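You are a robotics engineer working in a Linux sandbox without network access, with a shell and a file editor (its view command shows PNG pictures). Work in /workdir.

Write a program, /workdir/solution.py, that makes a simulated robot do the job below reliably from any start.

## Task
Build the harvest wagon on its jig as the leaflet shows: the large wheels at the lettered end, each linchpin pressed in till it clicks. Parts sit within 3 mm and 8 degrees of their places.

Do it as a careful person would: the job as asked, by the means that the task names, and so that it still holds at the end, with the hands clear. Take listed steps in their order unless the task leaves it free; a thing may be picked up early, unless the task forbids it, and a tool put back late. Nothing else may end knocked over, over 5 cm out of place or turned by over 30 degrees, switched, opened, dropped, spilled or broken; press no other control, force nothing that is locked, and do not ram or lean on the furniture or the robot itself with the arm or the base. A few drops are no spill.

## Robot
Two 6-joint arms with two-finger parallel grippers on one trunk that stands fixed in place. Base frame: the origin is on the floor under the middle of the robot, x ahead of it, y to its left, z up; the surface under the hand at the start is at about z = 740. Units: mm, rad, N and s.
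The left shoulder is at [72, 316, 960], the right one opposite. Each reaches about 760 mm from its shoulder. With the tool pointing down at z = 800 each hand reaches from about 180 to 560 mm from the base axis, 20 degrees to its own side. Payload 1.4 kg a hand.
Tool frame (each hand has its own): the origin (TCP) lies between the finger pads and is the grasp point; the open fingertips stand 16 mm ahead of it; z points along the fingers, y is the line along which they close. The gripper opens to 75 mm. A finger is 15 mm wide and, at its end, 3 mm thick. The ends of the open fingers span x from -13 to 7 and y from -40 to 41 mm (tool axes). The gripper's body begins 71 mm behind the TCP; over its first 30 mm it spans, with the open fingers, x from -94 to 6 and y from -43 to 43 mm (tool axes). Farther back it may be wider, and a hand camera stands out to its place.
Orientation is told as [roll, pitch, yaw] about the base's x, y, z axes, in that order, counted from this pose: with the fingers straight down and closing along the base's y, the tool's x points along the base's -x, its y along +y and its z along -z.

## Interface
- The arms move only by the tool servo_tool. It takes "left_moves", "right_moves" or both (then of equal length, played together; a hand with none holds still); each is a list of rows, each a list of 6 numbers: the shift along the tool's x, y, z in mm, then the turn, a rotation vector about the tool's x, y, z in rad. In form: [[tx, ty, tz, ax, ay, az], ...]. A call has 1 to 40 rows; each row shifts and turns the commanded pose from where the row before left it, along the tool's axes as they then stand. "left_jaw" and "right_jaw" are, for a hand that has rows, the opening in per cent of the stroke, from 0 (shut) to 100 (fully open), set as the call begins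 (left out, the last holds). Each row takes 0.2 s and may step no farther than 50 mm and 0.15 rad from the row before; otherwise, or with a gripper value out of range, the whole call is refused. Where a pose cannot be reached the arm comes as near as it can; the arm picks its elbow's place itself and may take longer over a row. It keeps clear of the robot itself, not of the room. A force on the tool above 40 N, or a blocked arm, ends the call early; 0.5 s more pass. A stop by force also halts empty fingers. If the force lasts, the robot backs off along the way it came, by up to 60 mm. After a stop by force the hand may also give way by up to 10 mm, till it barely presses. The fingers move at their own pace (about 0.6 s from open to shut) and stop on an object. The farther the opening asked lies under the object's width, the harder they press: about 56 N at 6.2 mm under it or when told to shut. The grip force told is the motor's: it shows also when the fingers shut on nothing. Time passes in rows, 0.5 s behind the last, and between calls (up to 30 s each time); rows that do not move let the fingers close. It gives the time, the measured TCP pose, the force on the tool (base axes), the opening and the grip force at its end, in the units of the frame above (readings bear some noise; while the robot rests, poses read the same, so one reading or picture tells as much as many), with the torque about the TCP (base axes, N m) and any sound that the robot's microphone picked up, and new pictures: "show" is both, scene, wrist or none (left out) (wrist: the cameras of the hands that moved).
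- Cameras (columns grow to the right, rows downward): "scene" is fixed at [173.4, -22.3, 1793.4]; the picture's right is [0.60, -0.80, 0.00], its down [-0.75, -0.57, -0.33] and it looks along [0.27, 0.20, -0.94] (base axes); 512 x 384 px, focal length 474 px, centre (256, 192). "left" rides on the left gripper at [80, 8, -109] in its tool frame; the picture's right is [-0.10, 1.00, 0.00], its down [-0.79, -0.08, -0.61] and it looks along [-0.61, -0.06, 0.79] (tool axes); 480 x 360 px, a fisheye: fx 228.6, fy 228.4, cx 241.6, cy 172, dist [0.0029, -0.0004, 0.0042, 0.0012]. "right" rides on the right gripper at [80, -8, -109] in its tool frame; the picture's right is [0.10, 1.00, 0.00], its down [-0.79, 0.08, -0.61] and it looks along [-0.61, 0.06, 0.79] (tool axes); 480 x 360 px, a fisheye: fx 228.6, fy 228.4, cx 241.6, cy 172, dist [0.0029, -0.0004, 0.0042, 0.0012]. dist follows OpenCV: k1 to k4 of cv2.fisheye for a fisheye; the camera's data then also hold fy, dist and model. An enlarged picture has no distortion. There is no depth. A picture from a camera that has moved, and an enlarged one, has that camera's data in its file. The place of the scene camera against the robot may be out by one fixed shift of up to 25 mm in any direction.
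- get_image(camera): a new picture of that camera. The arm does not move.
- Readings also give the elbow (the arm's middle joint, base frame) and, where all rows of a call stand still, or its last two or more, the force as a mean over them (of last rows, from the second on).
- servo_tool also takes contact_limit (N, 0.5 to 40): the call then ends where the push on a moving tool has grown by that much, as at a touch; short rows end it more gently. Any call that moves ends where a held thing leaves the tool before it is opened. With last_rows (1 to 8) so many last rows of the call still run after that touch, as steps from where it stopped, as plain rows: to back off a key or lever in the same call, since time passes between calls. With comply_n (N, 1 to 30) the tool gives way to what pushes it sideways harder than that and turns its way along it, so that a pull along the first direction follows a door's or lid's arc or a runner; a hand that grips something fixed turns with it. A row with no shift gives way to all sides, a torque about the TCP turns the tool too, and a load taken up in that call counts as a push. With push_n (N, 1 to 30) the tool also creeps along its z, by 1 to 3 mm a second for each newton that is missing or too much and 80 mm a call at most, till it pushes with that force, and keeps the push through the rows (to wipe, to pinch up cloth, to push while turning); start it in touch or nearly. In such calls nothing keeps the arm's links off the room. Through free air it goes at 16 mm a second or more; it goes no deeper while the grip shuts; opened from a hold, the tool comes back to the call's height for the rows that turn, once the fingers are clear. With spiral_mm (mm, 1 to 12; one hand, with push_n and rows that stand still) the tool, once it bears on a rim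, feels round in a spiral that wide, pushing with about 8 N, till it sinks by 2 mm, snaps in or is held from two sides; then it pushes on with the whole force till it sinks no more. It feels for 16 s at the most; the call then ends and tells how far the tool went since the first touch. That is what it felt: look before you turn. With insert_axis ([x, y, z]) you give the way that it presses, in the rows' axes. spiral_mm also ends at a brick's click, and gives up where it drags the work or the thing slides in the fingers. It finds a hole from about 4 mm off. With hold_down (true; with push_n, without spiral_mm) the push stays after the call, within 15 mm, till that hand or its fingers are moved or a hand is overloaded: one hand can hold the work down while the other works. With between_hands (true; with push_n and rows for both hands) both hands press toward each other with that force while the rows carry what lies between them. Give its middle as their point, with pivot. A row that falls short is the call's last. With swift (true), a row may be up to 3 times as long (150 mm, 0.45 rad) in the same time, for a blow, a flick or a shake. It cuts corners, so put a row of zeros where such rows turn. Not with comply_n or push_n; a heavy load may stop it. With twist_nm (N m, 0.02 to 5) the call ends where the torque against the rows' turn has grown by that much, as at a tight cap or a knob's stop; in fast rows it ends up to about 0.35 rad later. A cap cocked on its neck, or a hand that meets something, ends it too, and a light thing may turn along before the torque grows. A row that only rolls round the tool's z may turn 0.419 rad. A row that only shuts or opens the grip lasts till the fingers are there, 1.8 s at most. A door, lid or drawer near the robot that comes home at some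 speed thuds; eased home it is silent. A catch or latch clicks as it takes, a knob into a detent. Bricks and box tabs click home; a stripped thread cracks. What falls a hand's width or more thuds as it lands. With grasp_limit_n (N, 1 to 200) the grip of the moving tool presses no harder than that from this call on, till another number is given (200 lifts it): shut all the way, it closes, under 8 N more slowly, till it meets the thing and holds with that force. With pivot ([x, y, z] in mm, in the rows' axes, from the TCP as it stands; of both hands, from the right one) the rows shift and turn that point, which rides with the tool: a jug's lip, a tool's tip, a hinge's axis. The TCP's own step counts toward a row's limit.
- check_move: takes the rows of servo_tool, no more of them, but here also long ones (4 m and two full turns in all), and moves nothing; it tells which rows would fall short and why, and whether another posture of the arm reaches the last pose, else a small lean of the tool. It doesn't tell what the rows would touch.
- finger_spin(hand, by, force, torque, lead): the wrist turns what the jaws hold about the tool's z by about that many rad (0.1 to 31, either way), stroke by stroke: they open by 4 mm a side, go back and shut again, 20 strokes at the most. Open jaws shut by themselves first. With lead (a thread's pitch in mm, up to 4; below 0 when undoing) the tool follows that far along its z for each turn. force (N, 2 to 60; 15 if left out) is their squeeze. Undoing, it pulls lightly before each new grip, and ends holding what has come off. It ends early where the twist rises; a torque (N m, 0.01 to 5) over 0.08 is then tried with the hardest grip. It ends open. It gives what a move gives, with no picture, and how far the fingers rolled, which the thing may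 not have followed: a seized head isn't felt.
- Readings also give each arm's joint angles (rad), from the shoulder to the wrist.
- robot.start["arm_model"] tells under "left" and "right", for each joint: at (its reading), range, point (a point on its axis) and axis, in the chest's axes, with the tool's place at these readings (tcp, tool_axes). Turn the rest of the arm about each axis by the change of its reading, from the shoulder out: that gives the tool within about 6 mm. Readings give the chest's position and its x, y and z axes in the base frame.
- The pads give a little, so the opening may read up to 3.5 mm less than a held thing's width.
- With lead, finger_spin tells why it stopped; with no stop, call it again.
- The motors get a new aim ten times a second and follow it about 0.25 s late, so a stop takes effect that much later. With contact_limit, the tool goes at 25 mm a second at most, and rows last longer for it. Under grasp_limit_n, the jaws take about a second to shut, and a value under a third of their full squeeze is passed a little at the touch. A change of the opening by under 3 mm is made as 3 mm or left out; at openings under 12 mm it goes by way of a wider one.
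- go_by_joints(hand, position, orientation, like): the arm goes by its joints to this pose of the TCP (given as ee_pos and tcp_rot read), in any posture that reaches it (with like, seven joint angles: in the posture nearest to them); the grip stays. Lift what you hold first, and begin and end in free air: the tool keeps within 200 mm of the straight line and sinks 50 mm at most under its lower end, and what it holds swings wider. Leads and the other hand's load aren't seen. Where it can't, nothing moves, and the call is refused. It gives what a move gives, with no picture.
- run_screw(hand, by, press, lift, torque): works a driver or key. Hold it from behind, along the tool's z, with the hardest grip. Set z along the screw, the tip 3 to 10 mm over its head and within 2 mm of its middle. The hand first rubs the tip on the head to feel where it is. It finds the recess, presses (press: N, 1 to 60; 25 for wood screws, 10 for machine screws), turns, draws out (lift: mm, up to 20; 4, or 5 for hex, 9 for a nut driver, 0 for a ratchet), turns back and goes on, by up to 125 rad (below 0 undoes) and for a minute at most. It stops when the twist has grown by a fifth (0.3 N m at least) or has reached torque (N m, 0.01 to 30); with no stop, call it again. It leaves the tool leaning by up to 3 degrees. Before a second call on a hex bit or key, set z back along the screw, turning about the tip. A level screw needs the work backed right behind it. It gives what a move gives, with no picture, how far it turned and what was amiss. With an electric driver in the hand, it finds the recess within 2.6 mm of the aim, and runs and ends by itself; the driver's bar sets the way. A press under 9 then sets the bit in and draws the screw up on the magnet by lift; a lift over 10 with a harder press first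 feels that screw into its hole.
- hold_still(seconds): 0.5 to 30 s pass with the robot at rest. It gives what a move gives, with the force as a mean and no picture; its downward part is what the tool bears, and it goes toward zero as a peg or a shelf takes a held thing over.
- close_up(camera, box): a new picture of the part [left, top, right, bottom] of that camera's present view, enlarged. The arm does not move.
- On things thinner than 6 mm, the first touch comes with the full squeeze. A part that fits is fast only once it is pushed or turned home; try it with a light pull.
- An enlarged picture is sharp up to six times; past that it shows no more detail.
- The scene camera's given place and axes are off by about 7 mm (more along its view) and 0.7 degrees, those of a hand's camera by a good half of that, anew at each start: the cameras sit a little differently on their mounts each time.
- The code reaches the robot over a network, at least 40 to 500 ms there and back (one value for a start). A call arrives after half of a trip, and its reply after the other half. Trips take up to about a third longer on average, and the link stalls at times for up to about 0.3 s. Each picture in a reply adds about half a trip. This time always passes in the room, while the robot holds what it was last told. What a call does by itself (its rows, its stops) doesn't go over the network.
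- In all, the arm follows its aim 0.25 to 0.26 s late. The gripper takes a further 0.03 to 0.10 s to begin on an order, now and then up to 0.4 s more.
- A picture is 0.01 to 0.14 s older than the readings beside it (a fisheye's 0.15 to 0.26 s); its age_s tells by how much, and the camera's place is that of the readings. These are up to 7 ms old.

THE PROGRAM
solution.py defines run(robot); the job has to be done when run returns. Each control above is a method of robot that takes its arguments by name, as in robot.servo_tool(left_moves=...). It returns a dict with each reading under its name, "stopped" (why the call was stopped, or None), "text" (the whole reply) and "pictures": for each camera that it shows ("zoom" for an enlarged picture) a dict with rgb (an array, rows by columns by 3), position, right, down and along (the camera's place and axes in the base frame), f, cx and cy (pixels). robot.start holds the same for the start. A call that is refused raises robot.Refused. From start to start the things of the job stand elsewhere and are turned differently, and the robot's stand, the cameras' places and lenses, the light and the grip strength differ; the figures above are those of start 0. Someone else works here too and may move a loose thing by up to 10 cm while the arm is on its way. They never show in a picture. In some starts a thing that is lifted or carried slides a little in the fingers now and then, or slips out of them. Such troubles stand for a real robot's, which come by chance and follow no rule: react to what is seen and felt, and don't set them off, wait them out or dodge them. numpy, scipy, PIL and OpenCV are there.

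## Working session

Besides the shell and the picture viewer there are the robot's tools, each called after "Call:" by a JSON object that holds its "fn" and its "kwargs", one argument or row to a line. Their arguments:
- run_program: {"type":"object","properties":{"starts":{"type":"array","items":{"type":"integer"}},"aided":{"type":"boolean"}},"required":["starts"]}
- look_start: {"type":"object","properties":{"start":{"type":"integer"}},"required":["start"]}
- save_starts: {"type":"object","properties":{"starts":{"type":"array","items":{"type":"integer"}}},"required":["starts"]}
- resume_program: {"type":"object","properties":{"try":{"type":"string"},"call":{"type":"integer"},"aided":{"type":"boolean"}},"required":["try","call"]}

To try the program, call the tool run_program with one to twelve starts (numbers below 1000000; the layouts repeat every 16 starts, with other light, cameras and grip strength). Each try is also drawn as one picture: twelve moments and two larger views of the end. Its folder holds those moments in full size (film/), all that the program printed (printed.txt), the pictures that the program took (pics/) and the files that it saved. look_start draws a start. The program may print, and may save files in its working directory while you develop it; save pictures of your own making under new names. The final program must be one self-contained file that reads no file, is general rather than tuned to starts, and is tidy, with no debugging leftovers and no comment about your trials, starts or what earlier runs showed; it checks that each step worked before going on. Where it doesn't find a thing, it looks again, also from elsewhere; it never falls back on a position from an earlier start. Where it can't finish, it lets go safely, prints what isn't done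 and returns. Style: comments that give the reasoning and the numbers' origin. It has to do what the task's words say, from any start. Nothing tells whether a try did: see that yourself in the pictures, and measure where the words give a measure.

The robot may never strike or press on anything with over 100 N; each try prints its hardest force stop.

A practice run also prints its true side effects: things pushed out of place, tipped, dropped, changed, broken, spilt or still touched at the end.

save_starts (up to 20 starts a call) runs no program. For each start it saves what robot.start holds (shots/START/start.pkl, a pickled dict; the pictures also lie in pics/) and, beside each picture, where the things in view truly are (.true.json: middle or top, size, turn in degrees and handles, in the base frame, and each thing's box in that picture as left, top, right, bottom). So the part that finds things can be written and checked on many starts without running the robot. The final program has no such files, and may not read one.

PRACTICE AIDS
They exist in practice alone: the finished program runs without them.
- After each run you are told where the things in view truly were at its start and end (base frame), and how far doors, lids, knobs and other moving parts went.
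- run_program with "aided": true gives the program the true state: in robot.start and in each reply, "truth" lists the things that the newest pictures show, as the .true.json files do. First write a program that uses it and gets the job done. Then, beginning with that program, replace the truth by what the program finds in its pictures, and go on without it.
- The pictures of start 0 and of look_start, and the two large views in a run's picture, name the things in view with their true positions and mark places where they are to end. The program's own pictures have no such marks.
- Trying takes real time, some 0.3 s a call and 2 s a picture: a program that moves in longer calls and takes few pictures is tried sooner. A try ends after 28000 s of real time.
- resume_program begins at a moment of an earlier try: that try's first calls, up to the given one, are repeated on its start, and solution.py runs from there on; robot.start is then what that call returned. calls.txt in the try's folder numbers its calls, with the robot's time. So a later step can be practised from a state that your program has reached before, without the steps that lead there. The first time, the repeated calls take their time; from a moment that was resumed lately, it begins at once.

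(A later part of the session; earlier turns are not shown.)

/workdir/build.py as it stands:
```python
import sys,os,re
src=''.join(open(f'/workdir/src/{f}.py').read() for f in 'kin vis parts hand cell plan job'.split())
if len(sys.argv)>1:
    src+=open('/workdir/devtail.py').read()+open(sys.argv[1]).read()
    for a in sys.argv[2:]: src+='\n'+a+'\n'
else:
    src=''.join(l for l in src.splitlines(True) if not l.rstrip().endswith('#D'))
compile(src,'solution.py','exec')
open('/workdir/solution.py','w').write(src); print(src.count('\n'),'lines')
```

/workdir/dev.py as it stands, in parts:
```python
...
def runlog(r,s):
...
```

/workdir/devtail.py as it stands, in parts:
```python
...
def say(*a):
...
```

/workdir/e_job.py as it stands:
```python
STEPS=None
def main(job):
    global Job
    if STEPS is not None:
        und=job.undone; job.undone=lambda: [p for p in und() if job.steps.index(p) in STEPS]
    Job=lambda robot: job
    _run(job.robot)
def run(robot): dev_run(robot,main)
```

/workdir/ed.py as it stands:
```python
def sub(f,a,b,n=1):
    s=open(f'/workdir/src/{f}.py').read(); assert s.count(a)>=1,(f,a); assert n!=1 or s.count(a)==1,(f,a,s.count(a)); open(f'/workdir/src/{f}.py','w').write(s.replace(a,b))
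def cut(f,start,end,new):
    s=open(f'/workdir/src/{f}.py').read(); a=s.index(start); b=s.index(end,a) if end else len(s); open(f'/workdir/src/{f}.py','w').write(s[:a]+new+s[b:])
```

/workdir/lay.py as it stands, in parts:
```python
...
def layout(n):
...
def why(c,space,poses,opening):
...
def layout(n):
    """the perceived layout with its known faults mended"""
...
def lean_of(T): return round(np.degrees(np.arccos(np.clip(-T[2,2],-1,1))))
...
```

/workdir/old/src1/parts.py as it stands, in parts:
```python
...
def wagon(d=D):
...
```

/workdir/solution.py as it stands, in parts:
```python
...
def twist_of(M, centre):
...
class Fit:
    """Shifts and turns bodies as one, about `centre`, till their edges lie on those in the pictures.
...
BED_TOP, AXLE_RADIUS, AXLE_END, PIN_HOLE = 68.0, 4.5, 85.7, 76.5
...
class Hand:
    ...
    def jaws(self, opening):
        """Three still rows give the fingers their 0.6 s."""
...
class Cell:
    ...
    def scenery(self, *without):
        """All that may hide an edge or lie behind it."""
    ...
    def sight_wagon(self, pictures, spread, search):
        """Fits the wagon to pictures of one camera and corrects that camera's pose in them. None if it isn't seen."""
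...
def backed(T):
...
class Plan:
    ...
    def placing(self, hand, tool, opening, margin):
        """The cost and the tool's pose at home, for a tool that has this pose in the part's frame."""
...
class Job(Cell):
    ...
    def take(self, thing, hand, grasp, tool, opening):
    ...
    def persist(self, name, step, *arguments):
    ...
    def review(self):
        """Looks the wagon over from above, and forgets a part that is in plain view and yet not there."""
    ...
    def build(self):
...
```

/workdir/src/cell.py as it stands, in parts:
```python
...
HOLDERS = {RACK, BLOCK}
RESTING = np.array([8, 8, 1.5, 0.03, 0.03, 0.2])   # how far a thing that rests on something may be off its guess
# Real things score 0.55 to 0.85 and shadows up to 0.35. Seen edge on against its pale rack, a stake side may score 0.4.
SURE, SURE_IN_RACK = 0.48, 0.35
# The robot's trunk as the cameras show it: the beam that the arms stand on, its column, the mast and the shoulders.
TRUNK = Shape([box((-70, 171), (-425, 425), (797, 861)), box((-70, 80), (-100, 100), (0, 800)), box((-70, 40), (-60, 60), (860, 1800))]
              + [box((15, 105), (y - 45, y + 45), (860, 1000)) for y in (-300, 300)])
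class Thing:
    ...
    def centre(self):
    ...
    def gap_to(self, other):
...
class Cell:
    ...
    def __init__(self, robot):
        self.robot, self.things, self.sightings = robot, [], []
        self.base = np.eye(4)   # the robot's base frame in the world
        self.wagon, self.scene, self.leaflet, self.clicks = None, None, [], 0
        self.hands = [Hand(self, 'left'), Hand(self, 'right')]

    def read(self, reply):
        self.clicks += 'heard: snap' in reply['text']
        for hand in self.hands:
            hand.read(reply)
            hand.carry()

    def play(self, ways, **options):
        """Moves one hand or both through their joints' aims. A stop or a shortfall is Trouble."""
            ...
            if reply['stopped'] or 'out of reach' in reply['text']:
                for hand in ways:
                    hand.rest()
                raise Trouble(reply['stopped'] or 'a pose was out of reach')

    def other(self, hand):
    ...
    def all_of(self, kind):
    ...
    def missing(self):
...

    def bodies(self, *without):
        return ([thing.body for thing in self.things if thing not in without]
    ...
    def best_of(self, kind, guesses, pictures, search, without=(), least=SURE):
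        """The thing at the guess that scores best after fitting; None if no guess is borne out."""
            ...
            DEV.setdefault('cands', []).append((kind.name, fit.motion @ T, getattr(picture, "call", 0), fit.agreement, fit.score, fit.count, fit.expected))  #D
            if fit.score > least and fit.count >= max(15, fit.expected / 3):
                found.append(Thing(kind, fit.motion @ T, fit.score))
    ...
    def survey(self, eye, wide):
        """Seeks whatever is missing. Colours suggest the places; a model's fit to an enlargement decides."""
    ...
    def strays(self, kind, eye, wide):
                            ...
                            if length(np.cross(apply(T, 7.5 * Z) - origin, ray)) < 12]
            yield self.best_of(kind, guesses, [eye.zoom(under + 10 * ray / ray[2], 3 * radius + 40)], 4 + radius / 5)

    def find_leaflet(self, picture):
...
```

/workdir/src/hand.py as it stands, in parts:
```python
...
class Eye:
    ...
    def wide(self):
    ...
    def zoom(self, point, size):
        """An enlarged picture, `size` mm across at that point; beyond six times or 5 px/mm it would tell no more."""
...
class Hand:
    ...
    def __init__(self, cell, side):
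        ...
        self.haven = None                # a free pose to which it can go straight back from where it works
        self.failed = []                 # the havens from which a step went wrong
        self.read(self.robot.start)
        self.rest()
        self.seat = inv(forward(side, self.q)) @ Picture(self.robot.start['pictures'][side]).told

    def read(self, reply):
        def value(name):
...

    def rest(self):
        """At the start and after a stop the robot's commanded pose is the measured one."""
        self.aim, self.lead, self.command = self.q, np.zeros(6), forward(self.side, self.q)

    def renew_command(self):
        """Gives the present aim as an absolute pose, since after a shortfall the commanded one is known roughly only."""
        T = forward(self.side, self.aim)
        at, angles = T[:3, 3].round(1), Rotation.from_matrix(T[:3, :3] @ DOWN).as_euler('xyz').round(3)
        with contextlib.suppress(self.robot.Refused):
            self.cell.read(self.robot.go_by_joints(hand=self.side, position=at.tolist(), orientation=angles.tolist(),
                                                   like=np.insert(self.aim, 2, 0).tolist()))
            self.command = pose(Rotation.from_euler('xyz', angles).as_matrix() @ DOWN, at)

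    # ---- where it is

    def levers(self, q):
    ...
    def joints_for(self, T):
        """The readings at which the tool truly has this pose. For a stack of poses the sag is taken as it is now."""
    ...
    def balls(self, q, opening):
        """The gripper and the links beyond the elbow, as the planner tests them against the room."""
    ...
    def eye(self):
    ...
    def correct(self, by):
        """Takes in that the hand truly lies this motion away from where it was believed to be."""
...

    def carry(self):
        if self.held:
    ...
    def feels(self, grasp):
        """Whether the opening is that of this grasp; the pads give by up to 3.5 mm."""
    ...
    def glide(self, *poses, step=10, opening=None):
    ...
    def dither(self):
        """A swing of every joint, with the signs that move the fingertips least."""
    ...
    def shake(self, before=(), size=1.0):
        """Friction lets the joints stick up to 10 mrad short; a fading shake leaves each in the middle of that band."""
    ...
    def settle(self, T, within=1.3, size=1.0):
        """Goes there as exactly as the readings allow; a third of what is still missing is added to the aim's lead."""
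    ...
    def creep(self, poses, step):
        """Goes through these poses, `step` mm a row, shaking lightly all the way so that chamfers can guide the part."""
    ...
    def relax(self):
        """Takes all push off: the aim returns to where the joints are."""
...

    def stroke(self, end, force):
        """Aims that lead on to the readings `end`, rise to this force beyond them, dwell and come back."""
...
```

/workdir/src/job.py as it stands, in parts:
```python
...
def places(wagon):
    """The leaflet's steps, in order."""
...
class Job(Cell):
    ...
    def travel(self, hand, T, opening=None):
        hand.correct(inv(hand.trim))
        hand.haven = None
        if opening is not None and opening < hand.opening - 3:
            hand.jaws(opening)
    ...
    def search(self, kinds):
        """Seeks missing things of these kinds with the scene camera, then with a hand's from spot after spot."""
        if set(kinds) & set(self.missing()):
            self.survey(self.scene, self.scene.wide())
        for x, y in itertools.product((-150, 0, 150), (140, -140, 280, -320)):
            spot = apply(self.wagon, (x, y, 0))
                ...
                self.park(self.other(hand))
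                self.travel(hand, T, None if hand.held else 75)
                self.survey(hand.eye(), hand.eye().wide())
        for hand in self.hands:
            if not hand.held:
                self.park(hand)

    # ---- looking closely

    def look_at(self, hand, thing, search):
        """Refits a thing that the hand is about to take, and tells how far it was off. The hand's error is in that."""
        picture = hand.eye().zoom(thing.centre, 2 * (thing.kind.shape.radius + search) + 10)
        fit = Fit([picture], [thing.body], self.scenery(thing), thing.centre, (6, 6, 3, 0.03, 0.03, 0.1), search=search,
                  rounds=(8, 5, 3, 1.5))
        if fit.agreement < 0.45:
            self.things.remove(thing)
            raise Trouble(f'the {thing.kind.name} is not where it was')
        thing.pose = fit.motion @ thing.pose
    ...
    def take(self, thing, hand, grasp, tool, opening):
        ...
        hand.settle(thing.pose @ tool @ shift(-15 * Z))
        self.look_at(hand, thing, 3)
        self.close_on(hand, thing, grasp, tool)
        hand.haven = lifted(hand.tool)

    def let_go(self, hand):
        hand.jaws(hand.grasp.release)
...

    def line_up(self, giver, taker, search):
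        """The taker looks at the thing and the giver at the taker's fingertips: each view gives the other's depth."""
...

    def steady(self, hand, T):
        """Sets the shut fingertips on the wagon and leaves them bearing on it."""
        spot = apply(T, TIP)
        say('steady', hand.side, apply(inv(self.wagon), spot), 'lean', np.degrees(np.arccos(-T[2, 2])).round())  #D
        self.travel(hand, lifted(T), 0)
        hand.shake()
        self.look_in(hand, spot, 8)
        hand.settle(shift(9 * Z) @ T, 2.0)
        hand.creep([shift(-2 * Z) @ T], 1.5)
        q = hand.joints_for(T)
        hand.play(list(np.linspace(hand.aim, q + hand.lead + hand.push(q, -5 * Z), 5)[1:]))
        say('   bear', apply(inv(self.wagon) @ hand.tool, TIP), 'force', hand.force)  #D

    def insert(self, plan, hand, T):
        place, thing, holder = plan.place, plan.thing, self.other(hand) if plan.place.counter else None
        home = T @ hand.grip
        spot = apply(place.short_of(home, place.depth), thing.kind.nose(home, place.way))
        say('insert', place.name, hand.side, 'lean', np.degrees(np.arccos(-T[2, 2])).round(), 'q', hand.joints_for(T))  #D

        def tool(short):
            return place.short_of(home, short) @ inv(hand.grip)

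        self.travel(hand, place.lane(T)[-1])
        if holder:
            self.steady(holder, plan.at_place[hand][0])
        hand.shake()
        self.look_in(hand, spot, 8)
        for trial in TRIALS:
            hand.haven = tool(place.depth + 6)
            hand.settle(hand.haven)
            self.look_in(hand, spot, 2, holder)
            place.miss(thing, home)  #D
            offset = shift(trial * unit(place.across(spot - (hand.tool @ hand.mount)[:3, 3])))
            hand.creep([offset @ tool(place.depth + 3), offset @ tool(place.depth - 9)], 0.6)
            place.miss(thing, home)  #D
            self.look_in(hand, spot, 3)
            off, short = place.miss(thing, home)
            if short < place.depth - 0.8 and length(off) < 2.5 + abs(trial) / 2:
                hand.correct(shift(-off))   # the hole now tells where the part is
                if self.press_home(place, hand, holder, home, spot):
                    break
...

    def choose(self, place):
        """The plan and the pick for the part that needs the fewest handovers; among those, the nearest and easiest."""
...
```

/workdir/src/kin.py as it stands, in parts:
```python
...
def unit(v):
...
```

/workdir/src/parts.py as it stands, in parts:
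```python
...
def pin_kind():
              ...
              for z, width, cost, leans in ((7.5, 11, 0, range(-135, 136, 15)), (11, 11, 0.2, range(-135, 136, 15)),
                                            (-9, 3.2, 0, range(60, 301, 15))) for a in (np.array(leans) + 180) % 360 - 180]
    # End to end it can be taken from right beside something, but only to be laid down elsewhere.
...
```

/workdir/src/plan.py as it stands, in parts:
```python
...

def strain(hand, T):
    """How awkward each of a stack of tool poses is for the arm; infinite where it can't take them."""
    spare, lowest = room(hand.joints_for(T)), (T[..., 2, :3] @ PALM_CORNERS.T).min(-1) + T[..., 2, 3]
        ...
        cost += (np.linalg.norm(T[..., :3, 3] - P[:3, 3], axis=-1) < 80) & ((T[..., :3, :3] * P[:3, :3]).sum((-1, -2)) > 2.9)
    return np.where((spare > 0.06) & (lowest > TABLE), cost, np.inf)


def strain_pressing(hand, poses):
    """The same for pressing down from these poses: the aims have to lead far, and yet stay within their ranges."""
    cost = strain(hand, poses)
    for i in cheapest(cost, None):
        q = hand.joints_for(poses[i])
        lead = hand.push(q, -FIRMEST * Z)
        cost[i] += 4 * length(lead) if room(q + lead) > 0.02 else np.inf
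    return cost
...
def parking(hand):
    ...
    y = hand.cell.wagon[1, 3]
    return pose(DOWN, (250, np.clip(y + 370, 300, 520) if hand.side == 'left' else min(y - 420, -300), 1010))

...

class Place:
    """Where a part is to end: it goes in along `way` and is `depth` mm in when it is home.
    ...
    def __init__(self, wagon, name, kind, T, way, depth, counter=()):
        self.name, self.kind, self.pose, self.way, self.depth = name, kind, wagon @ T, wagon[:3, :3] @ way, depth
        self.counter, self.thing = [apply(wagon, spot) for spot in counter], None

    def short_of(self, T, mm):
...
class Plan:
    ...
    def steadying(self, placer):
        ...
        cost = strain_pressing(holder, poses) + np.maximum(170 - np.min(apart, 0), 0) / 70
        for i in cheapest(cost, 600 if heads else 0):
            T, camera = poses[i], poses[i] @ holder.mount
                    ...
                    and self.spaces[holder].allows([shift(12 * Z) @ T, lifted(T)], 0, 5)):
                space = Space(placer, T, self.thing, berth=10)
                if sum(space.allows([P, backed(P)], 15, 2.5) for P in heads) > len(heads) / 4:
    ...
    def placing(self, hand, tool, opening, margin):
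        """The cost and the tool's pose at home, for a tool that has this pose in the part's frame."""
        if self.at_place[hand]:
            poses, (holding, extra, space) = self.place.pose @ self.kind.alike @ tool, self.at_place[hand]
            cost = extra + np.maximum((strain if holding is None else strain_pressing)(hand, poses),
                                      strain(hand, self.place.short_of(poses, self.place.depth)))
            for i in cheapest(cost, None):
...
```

```bash
cd /workdir; cat > t35.py <<'E'
from dev import *
for s in (48,49,51,58,59,61):
    D=runlog(33,s); best={}
    for k,P,call,ag,sc,cnt,ex in D['cands']:
        if k=='linchpin' and sc>.42 and cnt>=12 and sc>best.get(call,(0,))[0]: best[call]=(round(float(sc),2),int(cnt),int(ex),*P[:3,3].round().astype(int).tolist(),D['log'][call-1][1]['camera'][0])
    print(s,list(best.items()))
E
python3 t35.py | sed 's/, /,/g'; sed -n '/^class Fit/,$p' src/vis.py
```

```text
48 [(11,(0.67,52,64,427,323,745,'s')),(13,(0.72,59,66,343,247,745,'s')),(14,(0.77,30,30,291,225,756,'s')),(17,(0.71,59,69,312,85,745,'s')),(468,(0.53,23,29,523,70,745,'l'))]
49 [(8,(0.71,52,63,291,51,745,'s')),(9,(0.71,52,63,284,171,746,'s')),(11,(0.75,55,64,405,350,746,'s')),(12,(0.79,65,68,256,250,746,'s')),(197,(0.45,30,63,283,36,746,'l')),(198,(0.65,55,65,311,-21,747,'l')),(227,(0.43,20,37,252,235,746,'r')),(230,(0.68,56,70,300,-18,745,'r')),(242,(0.7,59,71,281,43,746,'l'))]
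51 [(9,(0.64,50,62,355,105,745,'s')),(10,(0.66,32,32,329,149,756,'s')),(11,(0.7,56,69,293,337,745,'s')),(13,(0.72,56,68,350,339,745,'s')),(174,(0.5,14,21,422,83,746,'l')),(175,(0.76,37,39,290,337,746,'l')),(186,(0.77,65,73,415,303,746,'r')),(324,(0.71,74,84,394,-86,746,'l'))]
58 [(12,(0.77,54,61,357,160,746,'s')),(14,(0.73,54,64,382,227,745,'s')),(15,(0.62,45,63,259,101,745,'s')),(16,(0.79,58,61,267,44,746,'s'))]
59 [(10,(0.75,33,33,391,171,756,'s')),(11,(0.72,35,35,391,260,756,'s')),(12,(0.76,60,65,330,76,745,'s')),(13,(0.76,54,62,344,223,746,'s')),(159,(0.51,31,45,461,106,746,'l')),(554,(0.68,43,43,350,-19,748,'l'))]
61 [(10,(0.62,34,34,305,55,756,'s')),(12,(0.75,57,68,247,284,746,'s')),(13,(0.67,48,68,232,26,745,'s')),(16,(0.72,55,69,236,78,745,'s')),(516,(0.48,25,45,653,-241,745,'l')),(530,(0.42,15,29,376,140,785,'l')),(532,(0.61,41,50,246,286,745,'l')),(548,(0.73,53,64,447,-10,745,'s')),(679,(0.9,16,16,541,125,746,'l'))]
class Fit:
    """Shifts and turns bodies as one, about `centre`, till their edges lie on those in the pictures.

    spread: how far off they may be, three shifts and three turns along `axes`, or an earlier fit's covariance.
    search: how far to look for them (mm).
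    Gives `motion` and its `covariance`; of the `expected` outline points, the `count` and the share (`agreement`)
    that were found; and a `score`, which is that share weighted by how well the colours match.
    """

    def __init__(self, pictures, bodies, others, centre, spread, axes=np.eye(3), search=0.0, rounds=(5, 3, 1.5)):
        self.motion, self.agreement, self.score, self.count, self.expected = np.eye(4), 0.0, 0.0, 0, 0
        basis = np.linalg.cholesky(spread) if np.ndim(spread) == 2 else np.kron(np.eye(2), axes) * spread
        self.covariance = basis @ basis.T
        radius = max(shape.radius for shape, _ in bodies)
        x = np.zeros(6)
        for n, reach in enumerate(rounds):
            now = [(shape, self.motion @ T) for shape, T in bodies]
            lines = [Outline(p, body, now[:i] + now[i + 1:] + others, np.clip(radius * p.scale(centre) / 12, 1.5, 4))
                     for p in pictures for i, body in enumerate(now)]
            self.lines = lines = [line for line in lines if len(line.points) >= 5]
            if not lines:
                return
            for line in lines:
                far = search * line.picture.scale(centre) if n == 0 else 0
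                line.match(line.pixels + (line.best_shift(far)[0] if far > 2 else 0), reach)
                line.home = apply(inv(self.motion), line.points)
                line.unit = max(1.0, 0.28 * line.picture.scale(centre))   # the models are good to about 0.3 mm

            def misses(x):
                M = motion(basis @ x, centre)
                return np.concatenate([((line.picture.project(apply(M, line.home)) - line.found) * line.normal).sum(1)
                                       / line.unit for line in lines])

            weight, sure = (np.concatenate([getattr(line, k) for line in lines]) for k in ('weight', 'sure'))
            r = misses(x)
            for soft in (max(4 * reach, np.abs(r).mean() * 2), reach, 0.5 * reach, max(0.25 * reach, 0.5)):
                J = np.array([misses(x + d) - r for d in 1e-3 * np.eye(6)]).T * 1e3
                # Neighbouring points err alike, so each counts as if it were good to 1.5 px only.
                w = weight * sure * (sure > 0.15) / (1 + (r / soft) ** 2) ** 2 / 1.5 ** 2
                normal = J.T @ (J * w[:, None]) + np.eye(6)
                x -= np.linalg.solve(normal, J.T @ (w * r) + x)
                r = misses(x)
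            self.motion = motion(basis @ x, centre)
        good = (np.abs(r) < 1.2) & (sure > 0.25)
        self.agreement, self.count, self.expected = weight @ good / weight.sum(), int(good.sum()), len(good)
        self.score = weight @ (good * sure) / weight.sum()
        self.covariance = basis @ np.linalg.inv(normal) @ basis.T
```

```bash
cd /workdir; grep -h "review" runs/033_start5[18]/dev.txt | sed 's/  */ /g' | head -24 | cut -c1-90; cat > p1.py <<'E'
from ed import *
H,J,P,C,A='src/hand.py','src/job.py','src/plan.py','src/cell.py','src/parts.py'
sub(H,'''        self.failed = []                 # the havens from which a step went wrong
        self.read(self.robot.start)
        self.rest()
''','''        self.failed = []                 # the havens from which a step went wrong
        self.lead = np.zeros(6)          # by how much the joints' aims have to lead the readings that are wanted
        self.read(self.robot.start)
        self.rest()
        self.adrift = False
''')
cut(H,'    def rest(self):','    # ---- where it is','''    def rest(self):
        """At the start and after a stop the robot commands the pose that it measured then, which is known roughly only."""
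        self.aim, self.adrift = self.q + self.lead, True
        self.command = forward(self.side, self.aim)

    def renew_command(self):
        """Gives the present aim as an absolute pose, so that the commanded one is known exactly again."""
        T = forward(self.side, self.aim)
        at, angles = T[:3, 3].round(1), Rotation.from_matrix(T[:3, :3] @ DOWN).as_euler('xyz').round(3)
        with contextlib.suppress(self.robot.Refused):
            self.cell.read(self.robot.go_by_joints(hand=self.side, position=at.tolist(), orientation=angles.tolist(),
                                                   like=np.insert(self.aim, 2, 0).tolist()))
            self.command, self.adrift = pose(Rotation.from_euler('xyz', angles).as_matrix() @ DOWN, at), False

''')
sub(H,'''    def carry(self):''','''    def untrim(self):
        self.correct(inv(self.trim))

    def carry(self):''')
s=open(H).read(); i=s.index('    def stroke(self')
open(H,'w').write(s[:i]+'''    def stroke(self, end, force, keep=0 * Z):
        """Aims that lead on to the readings `end`, rise to this force beyond them and ease off to the force `keep`.

        They never stand still on the way, since the robot takes an arm that rests far from its aim to be blocked.
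        """
        peak, after = (end + self.lead + self.push(end, f) for f in (force, keep))
        rise = [*np.linspace(self.aim, peak, 13)[1:], peak]
        return [q + 0.5 * self.dither() * (-1) ** i for i, q in enumerate(rise)] + list(np.linspace(peak, after, 9)[1:])
''')
sub(C,'''                for hand in ways:
                    hand.rest()
''','''                self.read(self.robot.hold_still(seconds=0.6))   # till the soft joints have stopped swinging
                for hand in ways:
                    hand.rest()
''')
sub(C,'''# Real things score 0.55 to 0.85 and shadows up to 0.35. Seen edge on against its pale rack, a stake side may score 0.4.
SURE, SURE_IN_RACK = 0.48, 0.35
''','''# Real things score 0.55 to 0.85 and shadows up to 0.35. Seen edge on against its pale rack, a stake side may score 0.4.
# A pin is so small that a dark corner may pass for one with 0.5.
SURE, SURE_IN_RACK, SURE_OF_PIN = 0.48, 0.35, 0.56
''')
sub(C,'fit.count >= max(15, fit.expected / 3)','fit.count >= max(22, fit.expected / 3)')
sub(C,'''            yield self.best_of(kind, guesses, [eye.zoom(under + 10 * ray / ray[2], 3 * radius + 40)], 4 + radius / 5)
''','''            picture = eye.zoom(under + 10 * ray / ray[2], 3 * radius + 40)
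            thing = self.best_of(kind, guesses, [picture], 4 + radius / 5, least=SURE_OF_PIN if kind is PIN else SURE)
            if thing and (picture.fisheye or all(length(thing.centre - spot) > 10 for spot in self.doubted)):
                yield thing
''')
sub(C,'''        self.robot, self.things, self.sightings = robot, [], []
''','''        self.robot, self.things, self.sightings = robot, [], []
        self.doubted = []       # spots where a thing was thought to be in vain; only a hand's camera may find one there again
''')
sub(C,'''    def bodies(self, *without):''','''    def forget(self, thing):
        """Strikes a thing off the list, and with a holder all that is in it."""
        self.things = [known for known in self.things if known is not thing
                       and (known.mounted or thing.kind not in HOLDERS or known.gap_to(thing) > 1)]

    def bodies(self, *without):''')
sub(A,'(-9, 3.2, 0, range(60, 301, 15))','(-9, 3.2, 0, range(75, 241, 15))')
# planning
sub(P,'''def strain(hand, T):
    """How awkward each of a stack of tool poses is for the arm; infinite where it can't take them."""''','''def strain(hand, T, reserve=0.06):
    """How awkward each of a stack of tool poses is for the arm; infinite where a joint has less than `reserve` left."""''')
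sub(P,'np.where((spare > 0.06) &','np.where((spare > reserve) &')
sub(P,'def strain_pressing(hand, poses):','def strain_pressing(hand, poses, reserve=0.06):')
sub(P,'''    cost = strain(hand, poses)
    for i in cheapest(cost, None):
        q = hand''','''    cost = strain(hand, poses, reserve)
    for i in cheapest(cost, None):
        q = hand''')
sub(P,'if room(q + lead) > 0.02 else','if room(q + lead) > reserve - 0.04 else')
sub(P,'''            cost = extra + np.maximum((strain if holding is None else strain_pressing)(hand, poses),
                                      strain(hand, self.place.short_of(poses, self.place.depth)))''','''            cost = extra + np.maximum((strain if holding is None else strain_pressing)(hand, poses, margin / 40),
                                      strain(hand, self.place.short_of(poses, self.place.depth), margin / 40))''')
sub(P,'''for a tool that has this pose in the part's frame."""''','''for a tool that has this pose in the part's frame.

        Planning ahead takes a wider margin (mm; 25 mrad in the joints for each) than the real grip is given later.
        """''')
sub(P,'''        for i in cheapest(cost, 600 if heads else 0):''','''        # The robot guards its arms against each other by their readings, which may lie 10 mm nearer than they are.
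        for berth, i in itertools.product((22, 10), cheapest(cost, 600 if heads else 0)):''')
sub(P,'self.thing, berth=10)','self.thing, berth)')
sub(P,'''    return pose(DOWN, (250, np.clip(y + 370, 300, 520) if hand.side == 'left' else min(y - 420, -300), 1010))''',
'''    return pose(rot(-0.2 * Y) @ DOWN, (280, np.clip(y + 370, 300, 520) if hand.side == 'left' else min(y - 420, -300), 1010))''')
sub(P,'''class Place:''','''def pushing(hand, thing, spot):
    """Tool poses that set the shut fingertips down beside a holder's side that faces `spot`, and push it 20 mm back."""
    half, at = thing.kind.balls[:, :3].max(0), apply(inv(thing.pose), spot)
    k = np.argmax((np.abs(at) - half)[:2])
    outward, along = np.sign(at[k]) * np.eye(3)[k], np.eye(3)[1 - k]
    offsets = np.arange(-80, 81, 20)
    starts = np.clip(at @ along + offsets, 8 - half @ along, half @ along - 8)[:, None] * along + (half[k] + 12) * outward + 6 * Z
    poses = np.array([shift(start) @ attitudes(45) @ shift(-TIP) for start in apply(thing.pose, starts)])
    push, spaces = shift(-26 * thing.pose[:3, :3] @ outward), (Space(hand, parking(hand.cell.other(hand)), t) for t in (None, thing))
    space, beyond = spaces
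    for i in cheapest(strain(hand, poses) + np.abs(offsets)[:, None] / 40, 1000):
        T = poses[i]
        if space.allows([T, lifted(T)], 0, 4) and beyond.allows([push @ T, T], 0, 4) and beyond.allows([lifted(push @ T)], 0):
            return T, push @ T


class Place:''')
sub(P,'''        self.counter, self.thing = [apply(wagon, spot) for spot in counter], None
''','''        self.counter = [apply(wagon, spot) for spot in counter]
        self.thing, self.done = None, False   # the part that has been set in, and whether it is known to be home
''')
# the job
sub(J,'''        hand.correct(inv(hand.trim))
        hand.haven = None
''','''        hand.untrim()
        hand.haven = None
        if hand.adrift:
            hand.renew_command()
''')
sub(J,'''                hand.correct(inv(hand.trim))
            if fit:''','''                hand.untrim()
            if fit:''')
sub(J,'''        if set(kinds) & set(self.missing()):
            self.survey(self.scene, self.scene.wide())
''','''        for hand in self.hands:
            self.park(hand)
        self.survey(self.scene, self.scene.wide())
''')
sub(J,'''                self.travel(hand, T, None if hand.held else 75)
                self.survey(hand.eye(), hand.eye().wide())
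        for hand in self.hands:
            if not hand.held:
                self.park(hand)
''','''                self.travel(hand, T, 75)
                self.survey(hand.eye(), hand.eye().wide())
''')
sub(J,'''            self.things.remove(thing)
            raise Trouble(f'the {thing.kind.name} is not where it was')''','''            self.doubt(thing)
            raise Trouble(f'the {thing.kind.name} is not where it was')''')
sub(J,'''    # ---- looking closely
''','''    # ---- looking closely

    def doubt(self, thing):
        self.forget(thing)
        self.doubted.append(thing.centre)
''')
sub(J,'''        self.look_at(hand, thing, 3)
        self.close_on(hand, thing, grasp, tool)
''','''        self.look_at(hand, thing, 3)
        if thing.kind is PIN:   # too low, the fingertips only brush the table; too high, they squeeze a pin out
            thing.pose = shift(-1 * Z) @ thing.pose
        self.close_on(hand, thing, grasp, tool)
''')
sub(J,'''    def line_up(self''','''    def clear_lane(self, place):
        """A rack may stand so near that a wheel would come down on it before the axle's tip. It is pushed back."""
        mouth = carried(place.short_of(place.pose, place.depth + 6), place.kind.balls)
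        for thing in [thing for thing in self.things if thing.kind in HOLDERS and gap(mouth, [thing.body]) < 1.5]:
            for hand in sorted(self.hands, key=lambda hand: length(SHOULDER[hand.side] - thing.centre)):
                way = self.slides < 2 and pushing(hand, thing, place.pose[:3, 3])
                if way:
                    say('push', thing.kind.name, hand.side, [apply(T, TIP) for T in way])  #D
                    self.park(self.other(hand))
                    self.travel(hand, lifted(way[0]), 0)
                    hand.shake()
                    self.look_in(hand, apply(way[0], TIP), 8)
                    hand.settle(way[0], 3)
                    self.forget(thing)
                    self.slides += 1
                    hand.creep([way[1]], 2)
                    hand.glide((way[0] + 3 * way[1]) / 4, lifted((way[0] + 3 * way[1]) / 4))
                    return self.search(HOLDERS)

    def line_up(self''')
sub(J,"        self.things.remove(thing)\n        self.let_go(hand)","        self.forget(thing)\n        self.let_go(hand)")
cut(J,'    def steady(self','    def choose(self','''    def steady(self, hand, T):
        """Sets the shut fingertips on the wagon and leaves them bearing on it. Gives the readings for no force."""
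        spot = apply(T, TIP)
        say('steady', hand.side, apply(inv(self.wagon), spot), 'lean', np.degrees(np.arccos(-T[2, 2])).round())  #D
        self.travel(hand, lifted(T), 0)
        hand.shake()
        self.look_in(hand, spot, 8)
        hand.settle(shift(9 * Z) @ T, 2.0)
        hand.creep([shift(-2 * Z) @ T], 1.5)
        q = hand.joints_for(T)
        hand.play(list(np.linspace(hand.aim, q + hand.lead + hand.push(q, -BEARING * Z), 5)[1:]))
        say('   bear', apply(inv(self.wagon) @ hand.tool, TIP), 'force', hand.force)  #D
        return q

    def press(self, place, hand, home, force, hold):
        """One stroke of the part toward `home`, and of the other hand on the wagon from its readings `hold`."""
        ways = {hand: hand.stroke(hand.joints_for(home @ inv(hand.grip)), force * place.way)}
        if hold is not None:
            ways[self.other(hand)] = self.other(hand).stroke(hold, -max(LEVERAGE * force, BEARING) * Z, -BEARING * Z)
        with contextlib.suppress(Trouble):   # a stop only ends the stroke early; the next look tells how far it got
            self.play(ways)
        say('   stroke', force, hand.force, self.other(hand).force)  #D
        if not hand.feels(hand.grasp):
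            raise Trouble(f'the {place.kind.name} has slipped')

    def insert(self, plan, hand, T):
        place, thing, holder = plan.place, plan.thing, self.other(hand) if plan.place.counter else None
        home, clicks = T @ hand.grip, self.clicks
        spot = apply(place.short_of(home, place.depth), thing.kind.nose(home, place.way))
        say('insert', place.name, hand.side, 'lean', np.degrees(np.arccos(-T[2, 2])).round(), 'q', hand.joints_for(T))  #D

        def tool(short):
            return place.short_of(home, short) @ inv(hand.grip)

        self.park(self.other(hand))
        self.travel(hand, place.lane(T)[-1])
        hold = holder and self.steady(holder, plan.at_place[hand][0])
        hand.shake()
        self.look_in(hand, spot, 8)
        for trial in TRIALS:
            hand.haven = tool(place.depth + 6)
            hand.settle(hand.haven)
            self.look_in(hand, spot, 2, holder)
            place.miss(thing, home)  #D
            offset = shift(trial * unit(place.across(spot - (hand.tool @ hand.mount)[:3, 3])))
            hand.creep([offset @ tool(place.depth + 3), offset @ tool(place.depth - 9)], 0.6)
            place.miss(thing, home)  #D
            self.look_in(hand, spot, 3)
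            off, short = place.miss(thing, home)
            if short < place.depth - 0.8 and length(off) < 2.5 + abs(trial) / 2:
                hand.correct(shift(-off))   # the hole now tells where the part is
                self.press(place, hand, home, 4, hold)
                self.look_in(hand, spot, 3)
                off, short = place.miss(thing, home)
                if self.clicks > clicks or (short < place.depth - 3.5 and length(off) < 4):
                    return self.press_home(place, hand, home, hold, clicks)
            say('   NOT IN')  #D
            hand.glide(place.short_of(hand.tool, place.depth + 7 - short), step=4)
        raise Trouble(f'the {place.name} does not go in')

    def press_home(self, place, hand, home, hold, clicks):
        """Ever firmer strokes: on a pin till it clicks, on another part till it is seen to be home.

        From here on the part is let go whatever happens, since pulling it out would lift the wagon off its jig.
        """
        thing = place.thing = hand.held
        thing.mounted, short = True, place.miss(thing, home)[1]
        for force in (18, 24, FIRMEST, FIRMEST) if place.counter else (8, 14):
            if not (self.clicks > clicks if place.counter else short < 1):
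                self.press(place, hand, home, force, hold)
                self.look_in(hand, place.pose[:3, 3], 3)
                short = place.miss(thing, home)[1]
        # A pin that is down after the firmest strokes is home, even if its click went unheard.
        place.done = self.clicks > clicks or short < (0.7 if place.counter else 2)
        self.let_go(hand)
        if place.counter:
            self.other(hand).relax()
            self.other(hand).glide(lifted(self.other(hand).tool))
        self.look_at(hand, thing, 3)
        thing.pose = place.short_of(home, 0 if place.done else short)
        if not place.done:
            raise Trouble(f'the {place.name} is not home')

    def press_again(self, place):
        """Takes hold of a part that is set in but not home."""
        plan = Plan(self, place.thing, place)
        hand, (g,) = min(((hand, cheapest(plan.onward[0][hand], 1) or [(0,)][0]) for hand in self.hands), key=None)

''')
E
echo
```

```text
[542 1315s] review small wheel 0.63 0.45 70 107 [-1.92 -1.25 -0.7 ]
[542 1315s] review large wheel 0.41 0.3 39 88 [-1.85 -0.88 -0.43]
[542 1315s] review stake side 0.81 0.62 200 416 [-1.33 -0.17 -0.13]
[542 1315s] review large wheel 0.85 0.7 79 93 [-1.59 1.58 0.22]
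[542 1315s] review small wheel 0.99 0.87 62 63 [-1.31 0.76 -0.16]
[542 1315s] review stake side 0.84 0.6 281 400 [-0.98 -0.19 -0.05]
[542 1315s] review pumpkin 0.7 0.39 67 99 [-0.76 -0.13 -0.14]
[542 1315s] review linchpin 1.0 0.81 30 30 [-1.79 -0.61 -0.6 ]
[542 1315s] review linchpin 1.0 0.83 27 27 [-1.2 0.33 -0.11]
[542 1315s] review linchpin 1.0 0.82 13 13 [-2. 0.08 -0.3 ]
[542 1315s] review linchpin 0.93 0.79 28 30 [-0.92 -0.45 -0.41]
[543 1315s] review small wheel 0.62 0.45 70 109 [-1.93 -1.23 -0.7 ]
[543 1315s] review large wheel 0.39 0.28 37 87 [-1.82 -0.85 -0.43]
[543 1315s] review stake side 0.81 0.62 201 416 [-1.34 -0.17 -0.14]
[543 1315s] review large wheel 0.83 0.69 82 98 [-1.6 1.59 0.21]
[543 1315s] review small wheel 0.99 0.87 63 64 [-1.32 0.77 -0.16]
[543 1315s] review stake side 0.84 0.6 279 398 [-0.95 -0.19 -0.04]
[543 1315s] review pumpkin 0.74 0.4 72 100 [-0.75 -0.13 -0.14]
[543 1315s] review linchpin 1.0 0.8 30 30 [-1.79 -0.61 -0.6 ]
[543 1315s] review linchpin 1.0 0.82 27 27 [-1.2 0.33 -0.11]
[543 1315s] review linchpin 1.0 0.82 14 14 [-2.02 0.08 -0.31]
[543 1315s] review linchpin 0.93 0.79 28 30 [-0.92 -0.46 -0.41]
[498 1116s] review stake side 0.87 0.69 218 410 [ 0.6 -0.33 0.36]
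[498 1116s] review small wheel 0.77 0.56 84 107 [ 0.63 -0.36 0.09]
```

```bash
cd /workdir
python3 - <<'E'
s=open('p1.py').read()
i=s.index('    def press_again(self, place):')
s=s[:i]+'''    def press_again(self, place):
        """Takes hold of a part that is set in but not home."""
        thing, plan = place.thing, Plan(self, place.thing, place)
        options = [(*plan.placing(hand, grasp.tool, grasp.opening, 2.5), hand, grasp)
                   for hand in self.hands for grasp in place.kind.grasps]
        _, T, hand, grasp = min(options, key=lambda option: option[0] + option[3].cost)
        if T is None:
            raise Trouble(f'the {place.name} cannot be reached')
        self.take(thing, hand, grasp, inv(thing.pose) @ shift((thing.pose - place.pose)[:3, 3]) @ T, grasp.opening)
        hold = self.steady(self.other(hand), plan.at_place[hand][0]) if place.counter else None
        self.look_in(hand, place.pose[:3, 3], 3)
        self.press_home(place, hand, T @ inv(hand.nominal), hold, self.clicks)

\'\'\')
sub(J,'T @ inv(hand.nominal), hold','home, hold')
sub(J,"""        hold = self.steady(self.other(hand), plan.at_place[hand][0]) if place.counter else None
""","""        home = T @ hand.grip
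        hold = self.steady(self.other(hand), plan.at_place[hand][0]) if place.counter else None
""")
sub(J,'else (8, 14):','else (8, 8):')
sub(J,"""LEVERAGE = (PIN_HOLE""","""BEARING = 5.0        # N with which it bears there at the least
LEVERAGE = (PIN_HOLE""")
sub(J,"""            return self.choose(place)
""","""            return self.choose(place)
        for plan in plans:
            self.doubt(plan.thing)
""")
cut(J,'        if place.thing in self.things:\\n            return\\n','        if hand:\\n            plan',"""        for hand in self.hands:
            hand.untrim()
        if place.thing in self.things:
            return place.done or self.press_again(place)
        hand = next((hand for hand in self.hands if hand.held), None)
""")
sub(J,"""            if place.kind in self.missing():
                self.search([place.kind])
""","""            if self.missing():
                self.search([place.kind])
            self.clear_lane(place)
""")
sub(J,"""            T = plan.placing(hand, inv(hand.grip), hand.grasp.release, 1)[1]
""","""            hand.untrim()
            T = plan.placing(hand, inv(hand.grip), hand.grasp.release, 1)[1]
""")
cut(J,'    def recover(self):','    def persist(',\'\'\'    def draw_back(self, hand):
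        """Goes straight back to the hand's haven. What is caught fast is let go, and has to be found anew."""
        haven, hand.haven = hand.haven, None
        hand.failed.append(haven)
        hand.relax()
        if hand.held:
            with contextlib.suppress(Trouble):
                hand.glide(haven, step=5)
            if length(hand.tool[:3, 3] - haven[:3, 3]) > 12:
                self.forget(hand.held)
                hand.relax()
                self.let_go(hand)
        else:
            hand.jaws(max(hand.opening + 5, 12.5))
            hand.glide(haven, step=5)

    def recover(self):
        """After trouble: finds out what the hands still hold, takes them back and looks what has changed."""
        order = sorted(self.hands, key=lambda hand: not hand.held)   # the hand that steadies the wagon goes last
        for hand in order:
            if hand.held and hand.held.mounted:
                hand.held, hand.haven = None, backed(hand.tool)
            elif hand.held and not hand.feels(hand.grasp):
                self.forget(hand.held)
                hand.held = None
            if hand.haven is not None:
                self.draw_back(hand)
        for hand in self.hands:
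            if self.missing():
                self.survey(hand.eye(), hand.eye().wide())
        self.review(mounted=False)

\'\'\')
cut(J,'    def review(self):','    def build(',\'\'\'    def review(self, mounted=True):
        """Looks the mounted or the loose things over from above, and forgets what is in plain view and yet not there."""
        for hand in sorted(self.hands, key=lambda hand: bool(hand.held)):
            self.park(hand)
        overview = self.scene.zoom(apply(self.wagon, 50 * Z), 280)
        self.sight_wagon([overview], (3, 3, 3, 0.002, 0.002, 0.005), 3)
        for thing in [thing for thing in self.things if thing.mounted == mounted and all(thing is not h.held for h in self.hands)]:
            picture = overview if mounted else self.scene.zoom(thing.centre, 2 * thing.kind.shape.radius + 40)
            fit = Fit([picture], [thing.body], self.scenery(thing), thing.centre, (2, 2, 2, 0.02, 0.02, 0.05), search=4)
            say('review', thing.kind.name, round(fit.agreement, 2), round(fit.score, 2), fit.count, fit.expected, twist_of(fit.motion, thing.centre)[:3])  #D
            if fit.expected > 20 and fit.agreement < (0.25 if mounted else 0.4):
                self.forget(thing)

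\'\'\')
sub(J,"if place.thing not in self.things]","if not (place.done and place.thing in self.things)]")
'''
open('p1.py','w').write(s)
E
rm -rf old/v2; mkdir -p old/v2; cp -r src old/v2/; cat ed.py; python3 p1.py && python3 build.py e_job.py && python3 -c "import ast;ast.parse(open('solution.py').read())" && python3 -m pyflakes solution.py 2>&1 | head
```

```text
def sub(f,a,b,n=1):
    s=open(f'/workdir/src/{f}.py').read(); assert s.count(a)>=1,(f,a); assert n!=1 or s.count(a)==1,(f,a,s.count(a)); open(f'/workdir/src/{f}.py','w').write(s.replace(a,b))
def cut(f,start,end,new):
    s=open(f'/workdir/src/{f}.py').read(); a=s.index(start); b=s.index(end,a) if end else len(s); open(f'/workdir/src/{f}.py','w').write(s[:a]+new+s[b:])Traceback (most recent call last):
  File "/workdir/p1.py", line 3, in <module>
    sub(H,'''        self.failed = []                 # the havens from which a step went wrong
    ~~~^^^^^^^^^^^^^^^^^^^^^^^^^^^^^^^^^^^^^^^^^^^^^^^^^^^^^^^^^^^^^^^^^^^^^^^^^^^^^^^^^^^^^^^^
            self.read(self.robot.start)
            ^^^^^^^^^^^^^^^^^^^^^^^^^^^
    ...<5 lines>...
            self.adrift = False
            ^^^^^^^^^^^^^^^^^^^
    ''')
    ^^^^
  File "/workdir/ed.py", line 2, in sub
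    s=open(f'/workdir/src/{f}.py').read(); assert s.count(a)>=1,(f,a); assert n!=1 or s.count(a)==1,(f,a,s.count(a)); open(f'/workdir/src/{f}.py','w').write(s.replace(a,b))
      ~~~~^^^^^^^^^^^^^^^^^^^^^^^^
FileNotFoundError: [Errno 2] No such file or directory: '/workdir/src/src/hand.py.py'
```

```bash
cd /workdir; sed -i "s#^H,J,P,C,A=.*#H,J,P,C,A='hand','job','plan','cell','parts'#; s#s=open(H).read(); i=s.index('    def stroke(self')#s=open('src/hand.py').read(); i=s.index('    def stroke(self')#; s#^open(H,'w')#open('src/hand.py','w')#" p1.py; python3 p1.py && python3 build.py e_job.py && python3 -c "import ast;ast.parse(open('solution.py').read())"; cat t22.py t3.sh t3.py
```

```text
2105 lines
from lay import *
from collections import Counter
K={k.name.split()[0]:k for k in NEEDED}[os.environ.get('KIND','linchpin')]
for n in map(int,sys.argv[1:]):
    c=layout(n); PL=places(c.wagon)
    for pl in PL:
        if pl.kind is K and K is not PIN: break
        if pl.kind is PIN or pl.kind in (PUMPKIN,SIDE): continue
        th=min((t for t in c.all_of(pl.kind) if not t.mounted),key=lambda t:length(t.centre-pl.pose[:3,3])); th.pose=pl.pose; th.mounted=True
    tools=K.alike[:, None] @ np.array([g.tool for g in K.grasps]); widths=np.array([g.width for g in K.grasps])
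    for th in c.all_of(K):
        P=Plan.__new__(Plan); P.kind=K; poses=th.pose@tools; C=Counter()
        digs = apply(poses, TIP)[..., 2] - np.abs(poses[..., 2, 1]) * (widths / 2 + 4) < TABLE
        for h in c.hands:
            sp=Space(h,parking(c.other(h)),th); cost=strain(h,poses)+np.where(digs,np.inf,0)
            for i,g in cheapest(cost,None):
                T,G=poses[i,g],K.grasps[g]
                if sp.clearance(h.joints_for(T),G.width+4)>1.5 and all(sp.allows([T,Q],G.width+4,1.5) for Q in (backed(T),lifted(T))):
                    w='OK' if in_sight(T@shift(-15*Z)@h.mount,apply(th.pose,P.near(i,G)),sp.bodies,-1)>.5 else 'unseen'
                else: w=why(c,sp,[T,backed(T)],G.width+4) or why(c,sp,[T,lifted(T)],G.width+4)
                C[f'{h.side[0]}{G.width:.0f}:{w}']+=1
        ok=sum(v for k,v in C.items() if 'OK' in k)
        print(n,th.centre.round(),'axis',th.pose[:3,2].round(1),'OK',{k:v for k,v in C.items() if 'OK' in k}, dict(C.most_common(12)) if ok<4 else '')
(python3 t3.py 0 1 2 3 4 5 6 7 > v/o1.txt 2>&1 &  python3 t3.py 8 9 10 11 12 13 14 15 > v/o2.txt 2>&1; wait); cat v/o1.txt v/o2.txt
from lay import *
for n in map(int,sys.argv[1:]):
    t0=time.time(); print(n,rehearse(layout(n),eval(os.environ.get('ONLY','None'))),round(time.time()-t0),flush=True)
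```

```bash
cd /workdir; export OMP_NUM_THREADS=1; cat > t36.py <<'E'
from lay import *
from collections import Counter
for n in (5,8):
    c=layout(n); PL=places(c.wagon)
    for pl in PL[:8]:
        th=min((t for t in c.all_of(pl.kind) if not t.mounted),key=lambda t:length(t.centre-pl.pose[:3,3])); th.pose=pl.pose; th.mounted=True
    th=c.all_of(PUMPKIN)[0]; print(n,th.centre.round(),c.wagon[:3,3].round(),[(t.kind.name,t.centre.round()) for t in c.things if t.kind in(RACK,SIDE)])
    for h in c.hands:
      sp=Space(h,parking(c.other(h)),th)
      for name,z,w,pads,rolls in (('body',20,52.5,(8,12),range(-40,41,5)),('stem',46.5,7,(12,),(-20,-10,0,10,20))):
        C=Counter(); best=[]
        for roll in rolls:
          for pz in pads:
            G=[Grasp((z+(abs(roll)/10 if z<30 else 0))*Z,from_above(a,roll),w,0,(0,pz)) for a in range(-120,121,5)]
            poses=th.pose@PUMPKIN.alike[:,None]@np.array([g.tool for g in G])
            digs = apply(poses, TIP)[..., 2] - np.abs(poses[..., 2, 1]) * (w / 2 + 4) < TABLE
            cost=strain(h,poses,.03)+np.where(digs,np.inf,0)
            for i,g in cheapest(cost,12):
                T=poses[i,g]; y=why(c,sp,[T,backed(T)],w+5) or why(c,sp,[T,lifted(T)],w+5); C[y]+=1
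                if y is None: best.append((round(cost[i,g],2),roll,pz,-120+5*int(g),lean_of(T),h.joints_for(T).round(2).tolist(),round(gap(carried(G[g].tool,gripper_balls(w+7)),[(PUMPKIN.shape,np.eye(4))]),1)))
        print(h.side,name,dict(C)); [print('   ',*b) for b in sorted(best)[:6]]
E
timeout 560 python3 t36.py
```

```text
5 [710.  74. 767.] [512. 173. 740.] [('rack', array([509.,  -3., 748.])), ('stake side', array([513., -35., 770.])), ('rack', array([400., 379., 748.])), ('stake side', array([403., 412., 770.]))]
left body {'palm-rack[0]@0': 61, 'palm-wagon[1]@0': 14, 'palm-stake side[1]@0': 3, 'palm-linchpin[0]@0': 7, 'finger-room[0]@0': 3, 'palm-wagon[0]@0': 78, 'palm-small wheel[3]@0': 9, 'palm-small wheel[0]@0': 60, 'palm-wagon[1]@1': 4, 'finger-wagon[0]@1': 1, 'finger-rack[0]@0': 3}
left stem {'palm-wagon[1]@0': 2, 'palm-small wheel[3]@0': 6, 'palm-small wheel[0]@0': 28, 'palm-wagon[1]@1': 1, 'palm-rack[0]@0': 9, None: 1, 'palm-wagon[0]@0': 13}
    1.15 -20 12 -55 57 [0.39, 1.37, 0.64, 0.19, 1.99, 0.75] -1.6
right body {}
right stem {}
8 [726.  61. 766.] [523. 292. 740.] [('rack', array([442., 508., 749.])), ('stake side', array([433., 539., 770.])), ('rack', array([506.,  93., 748.])), ('stake side', array([513.,  61., 769.]))]
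left body {'finger-room[0]@0': 16, 'palm-rack[0]@0': 3, 'finger-rack[0]@0': 2}
left stem {'palm-rack[0]@0': 18, 'palm-linchpin[0]@1': 2}
right body {}
right stem {}
```

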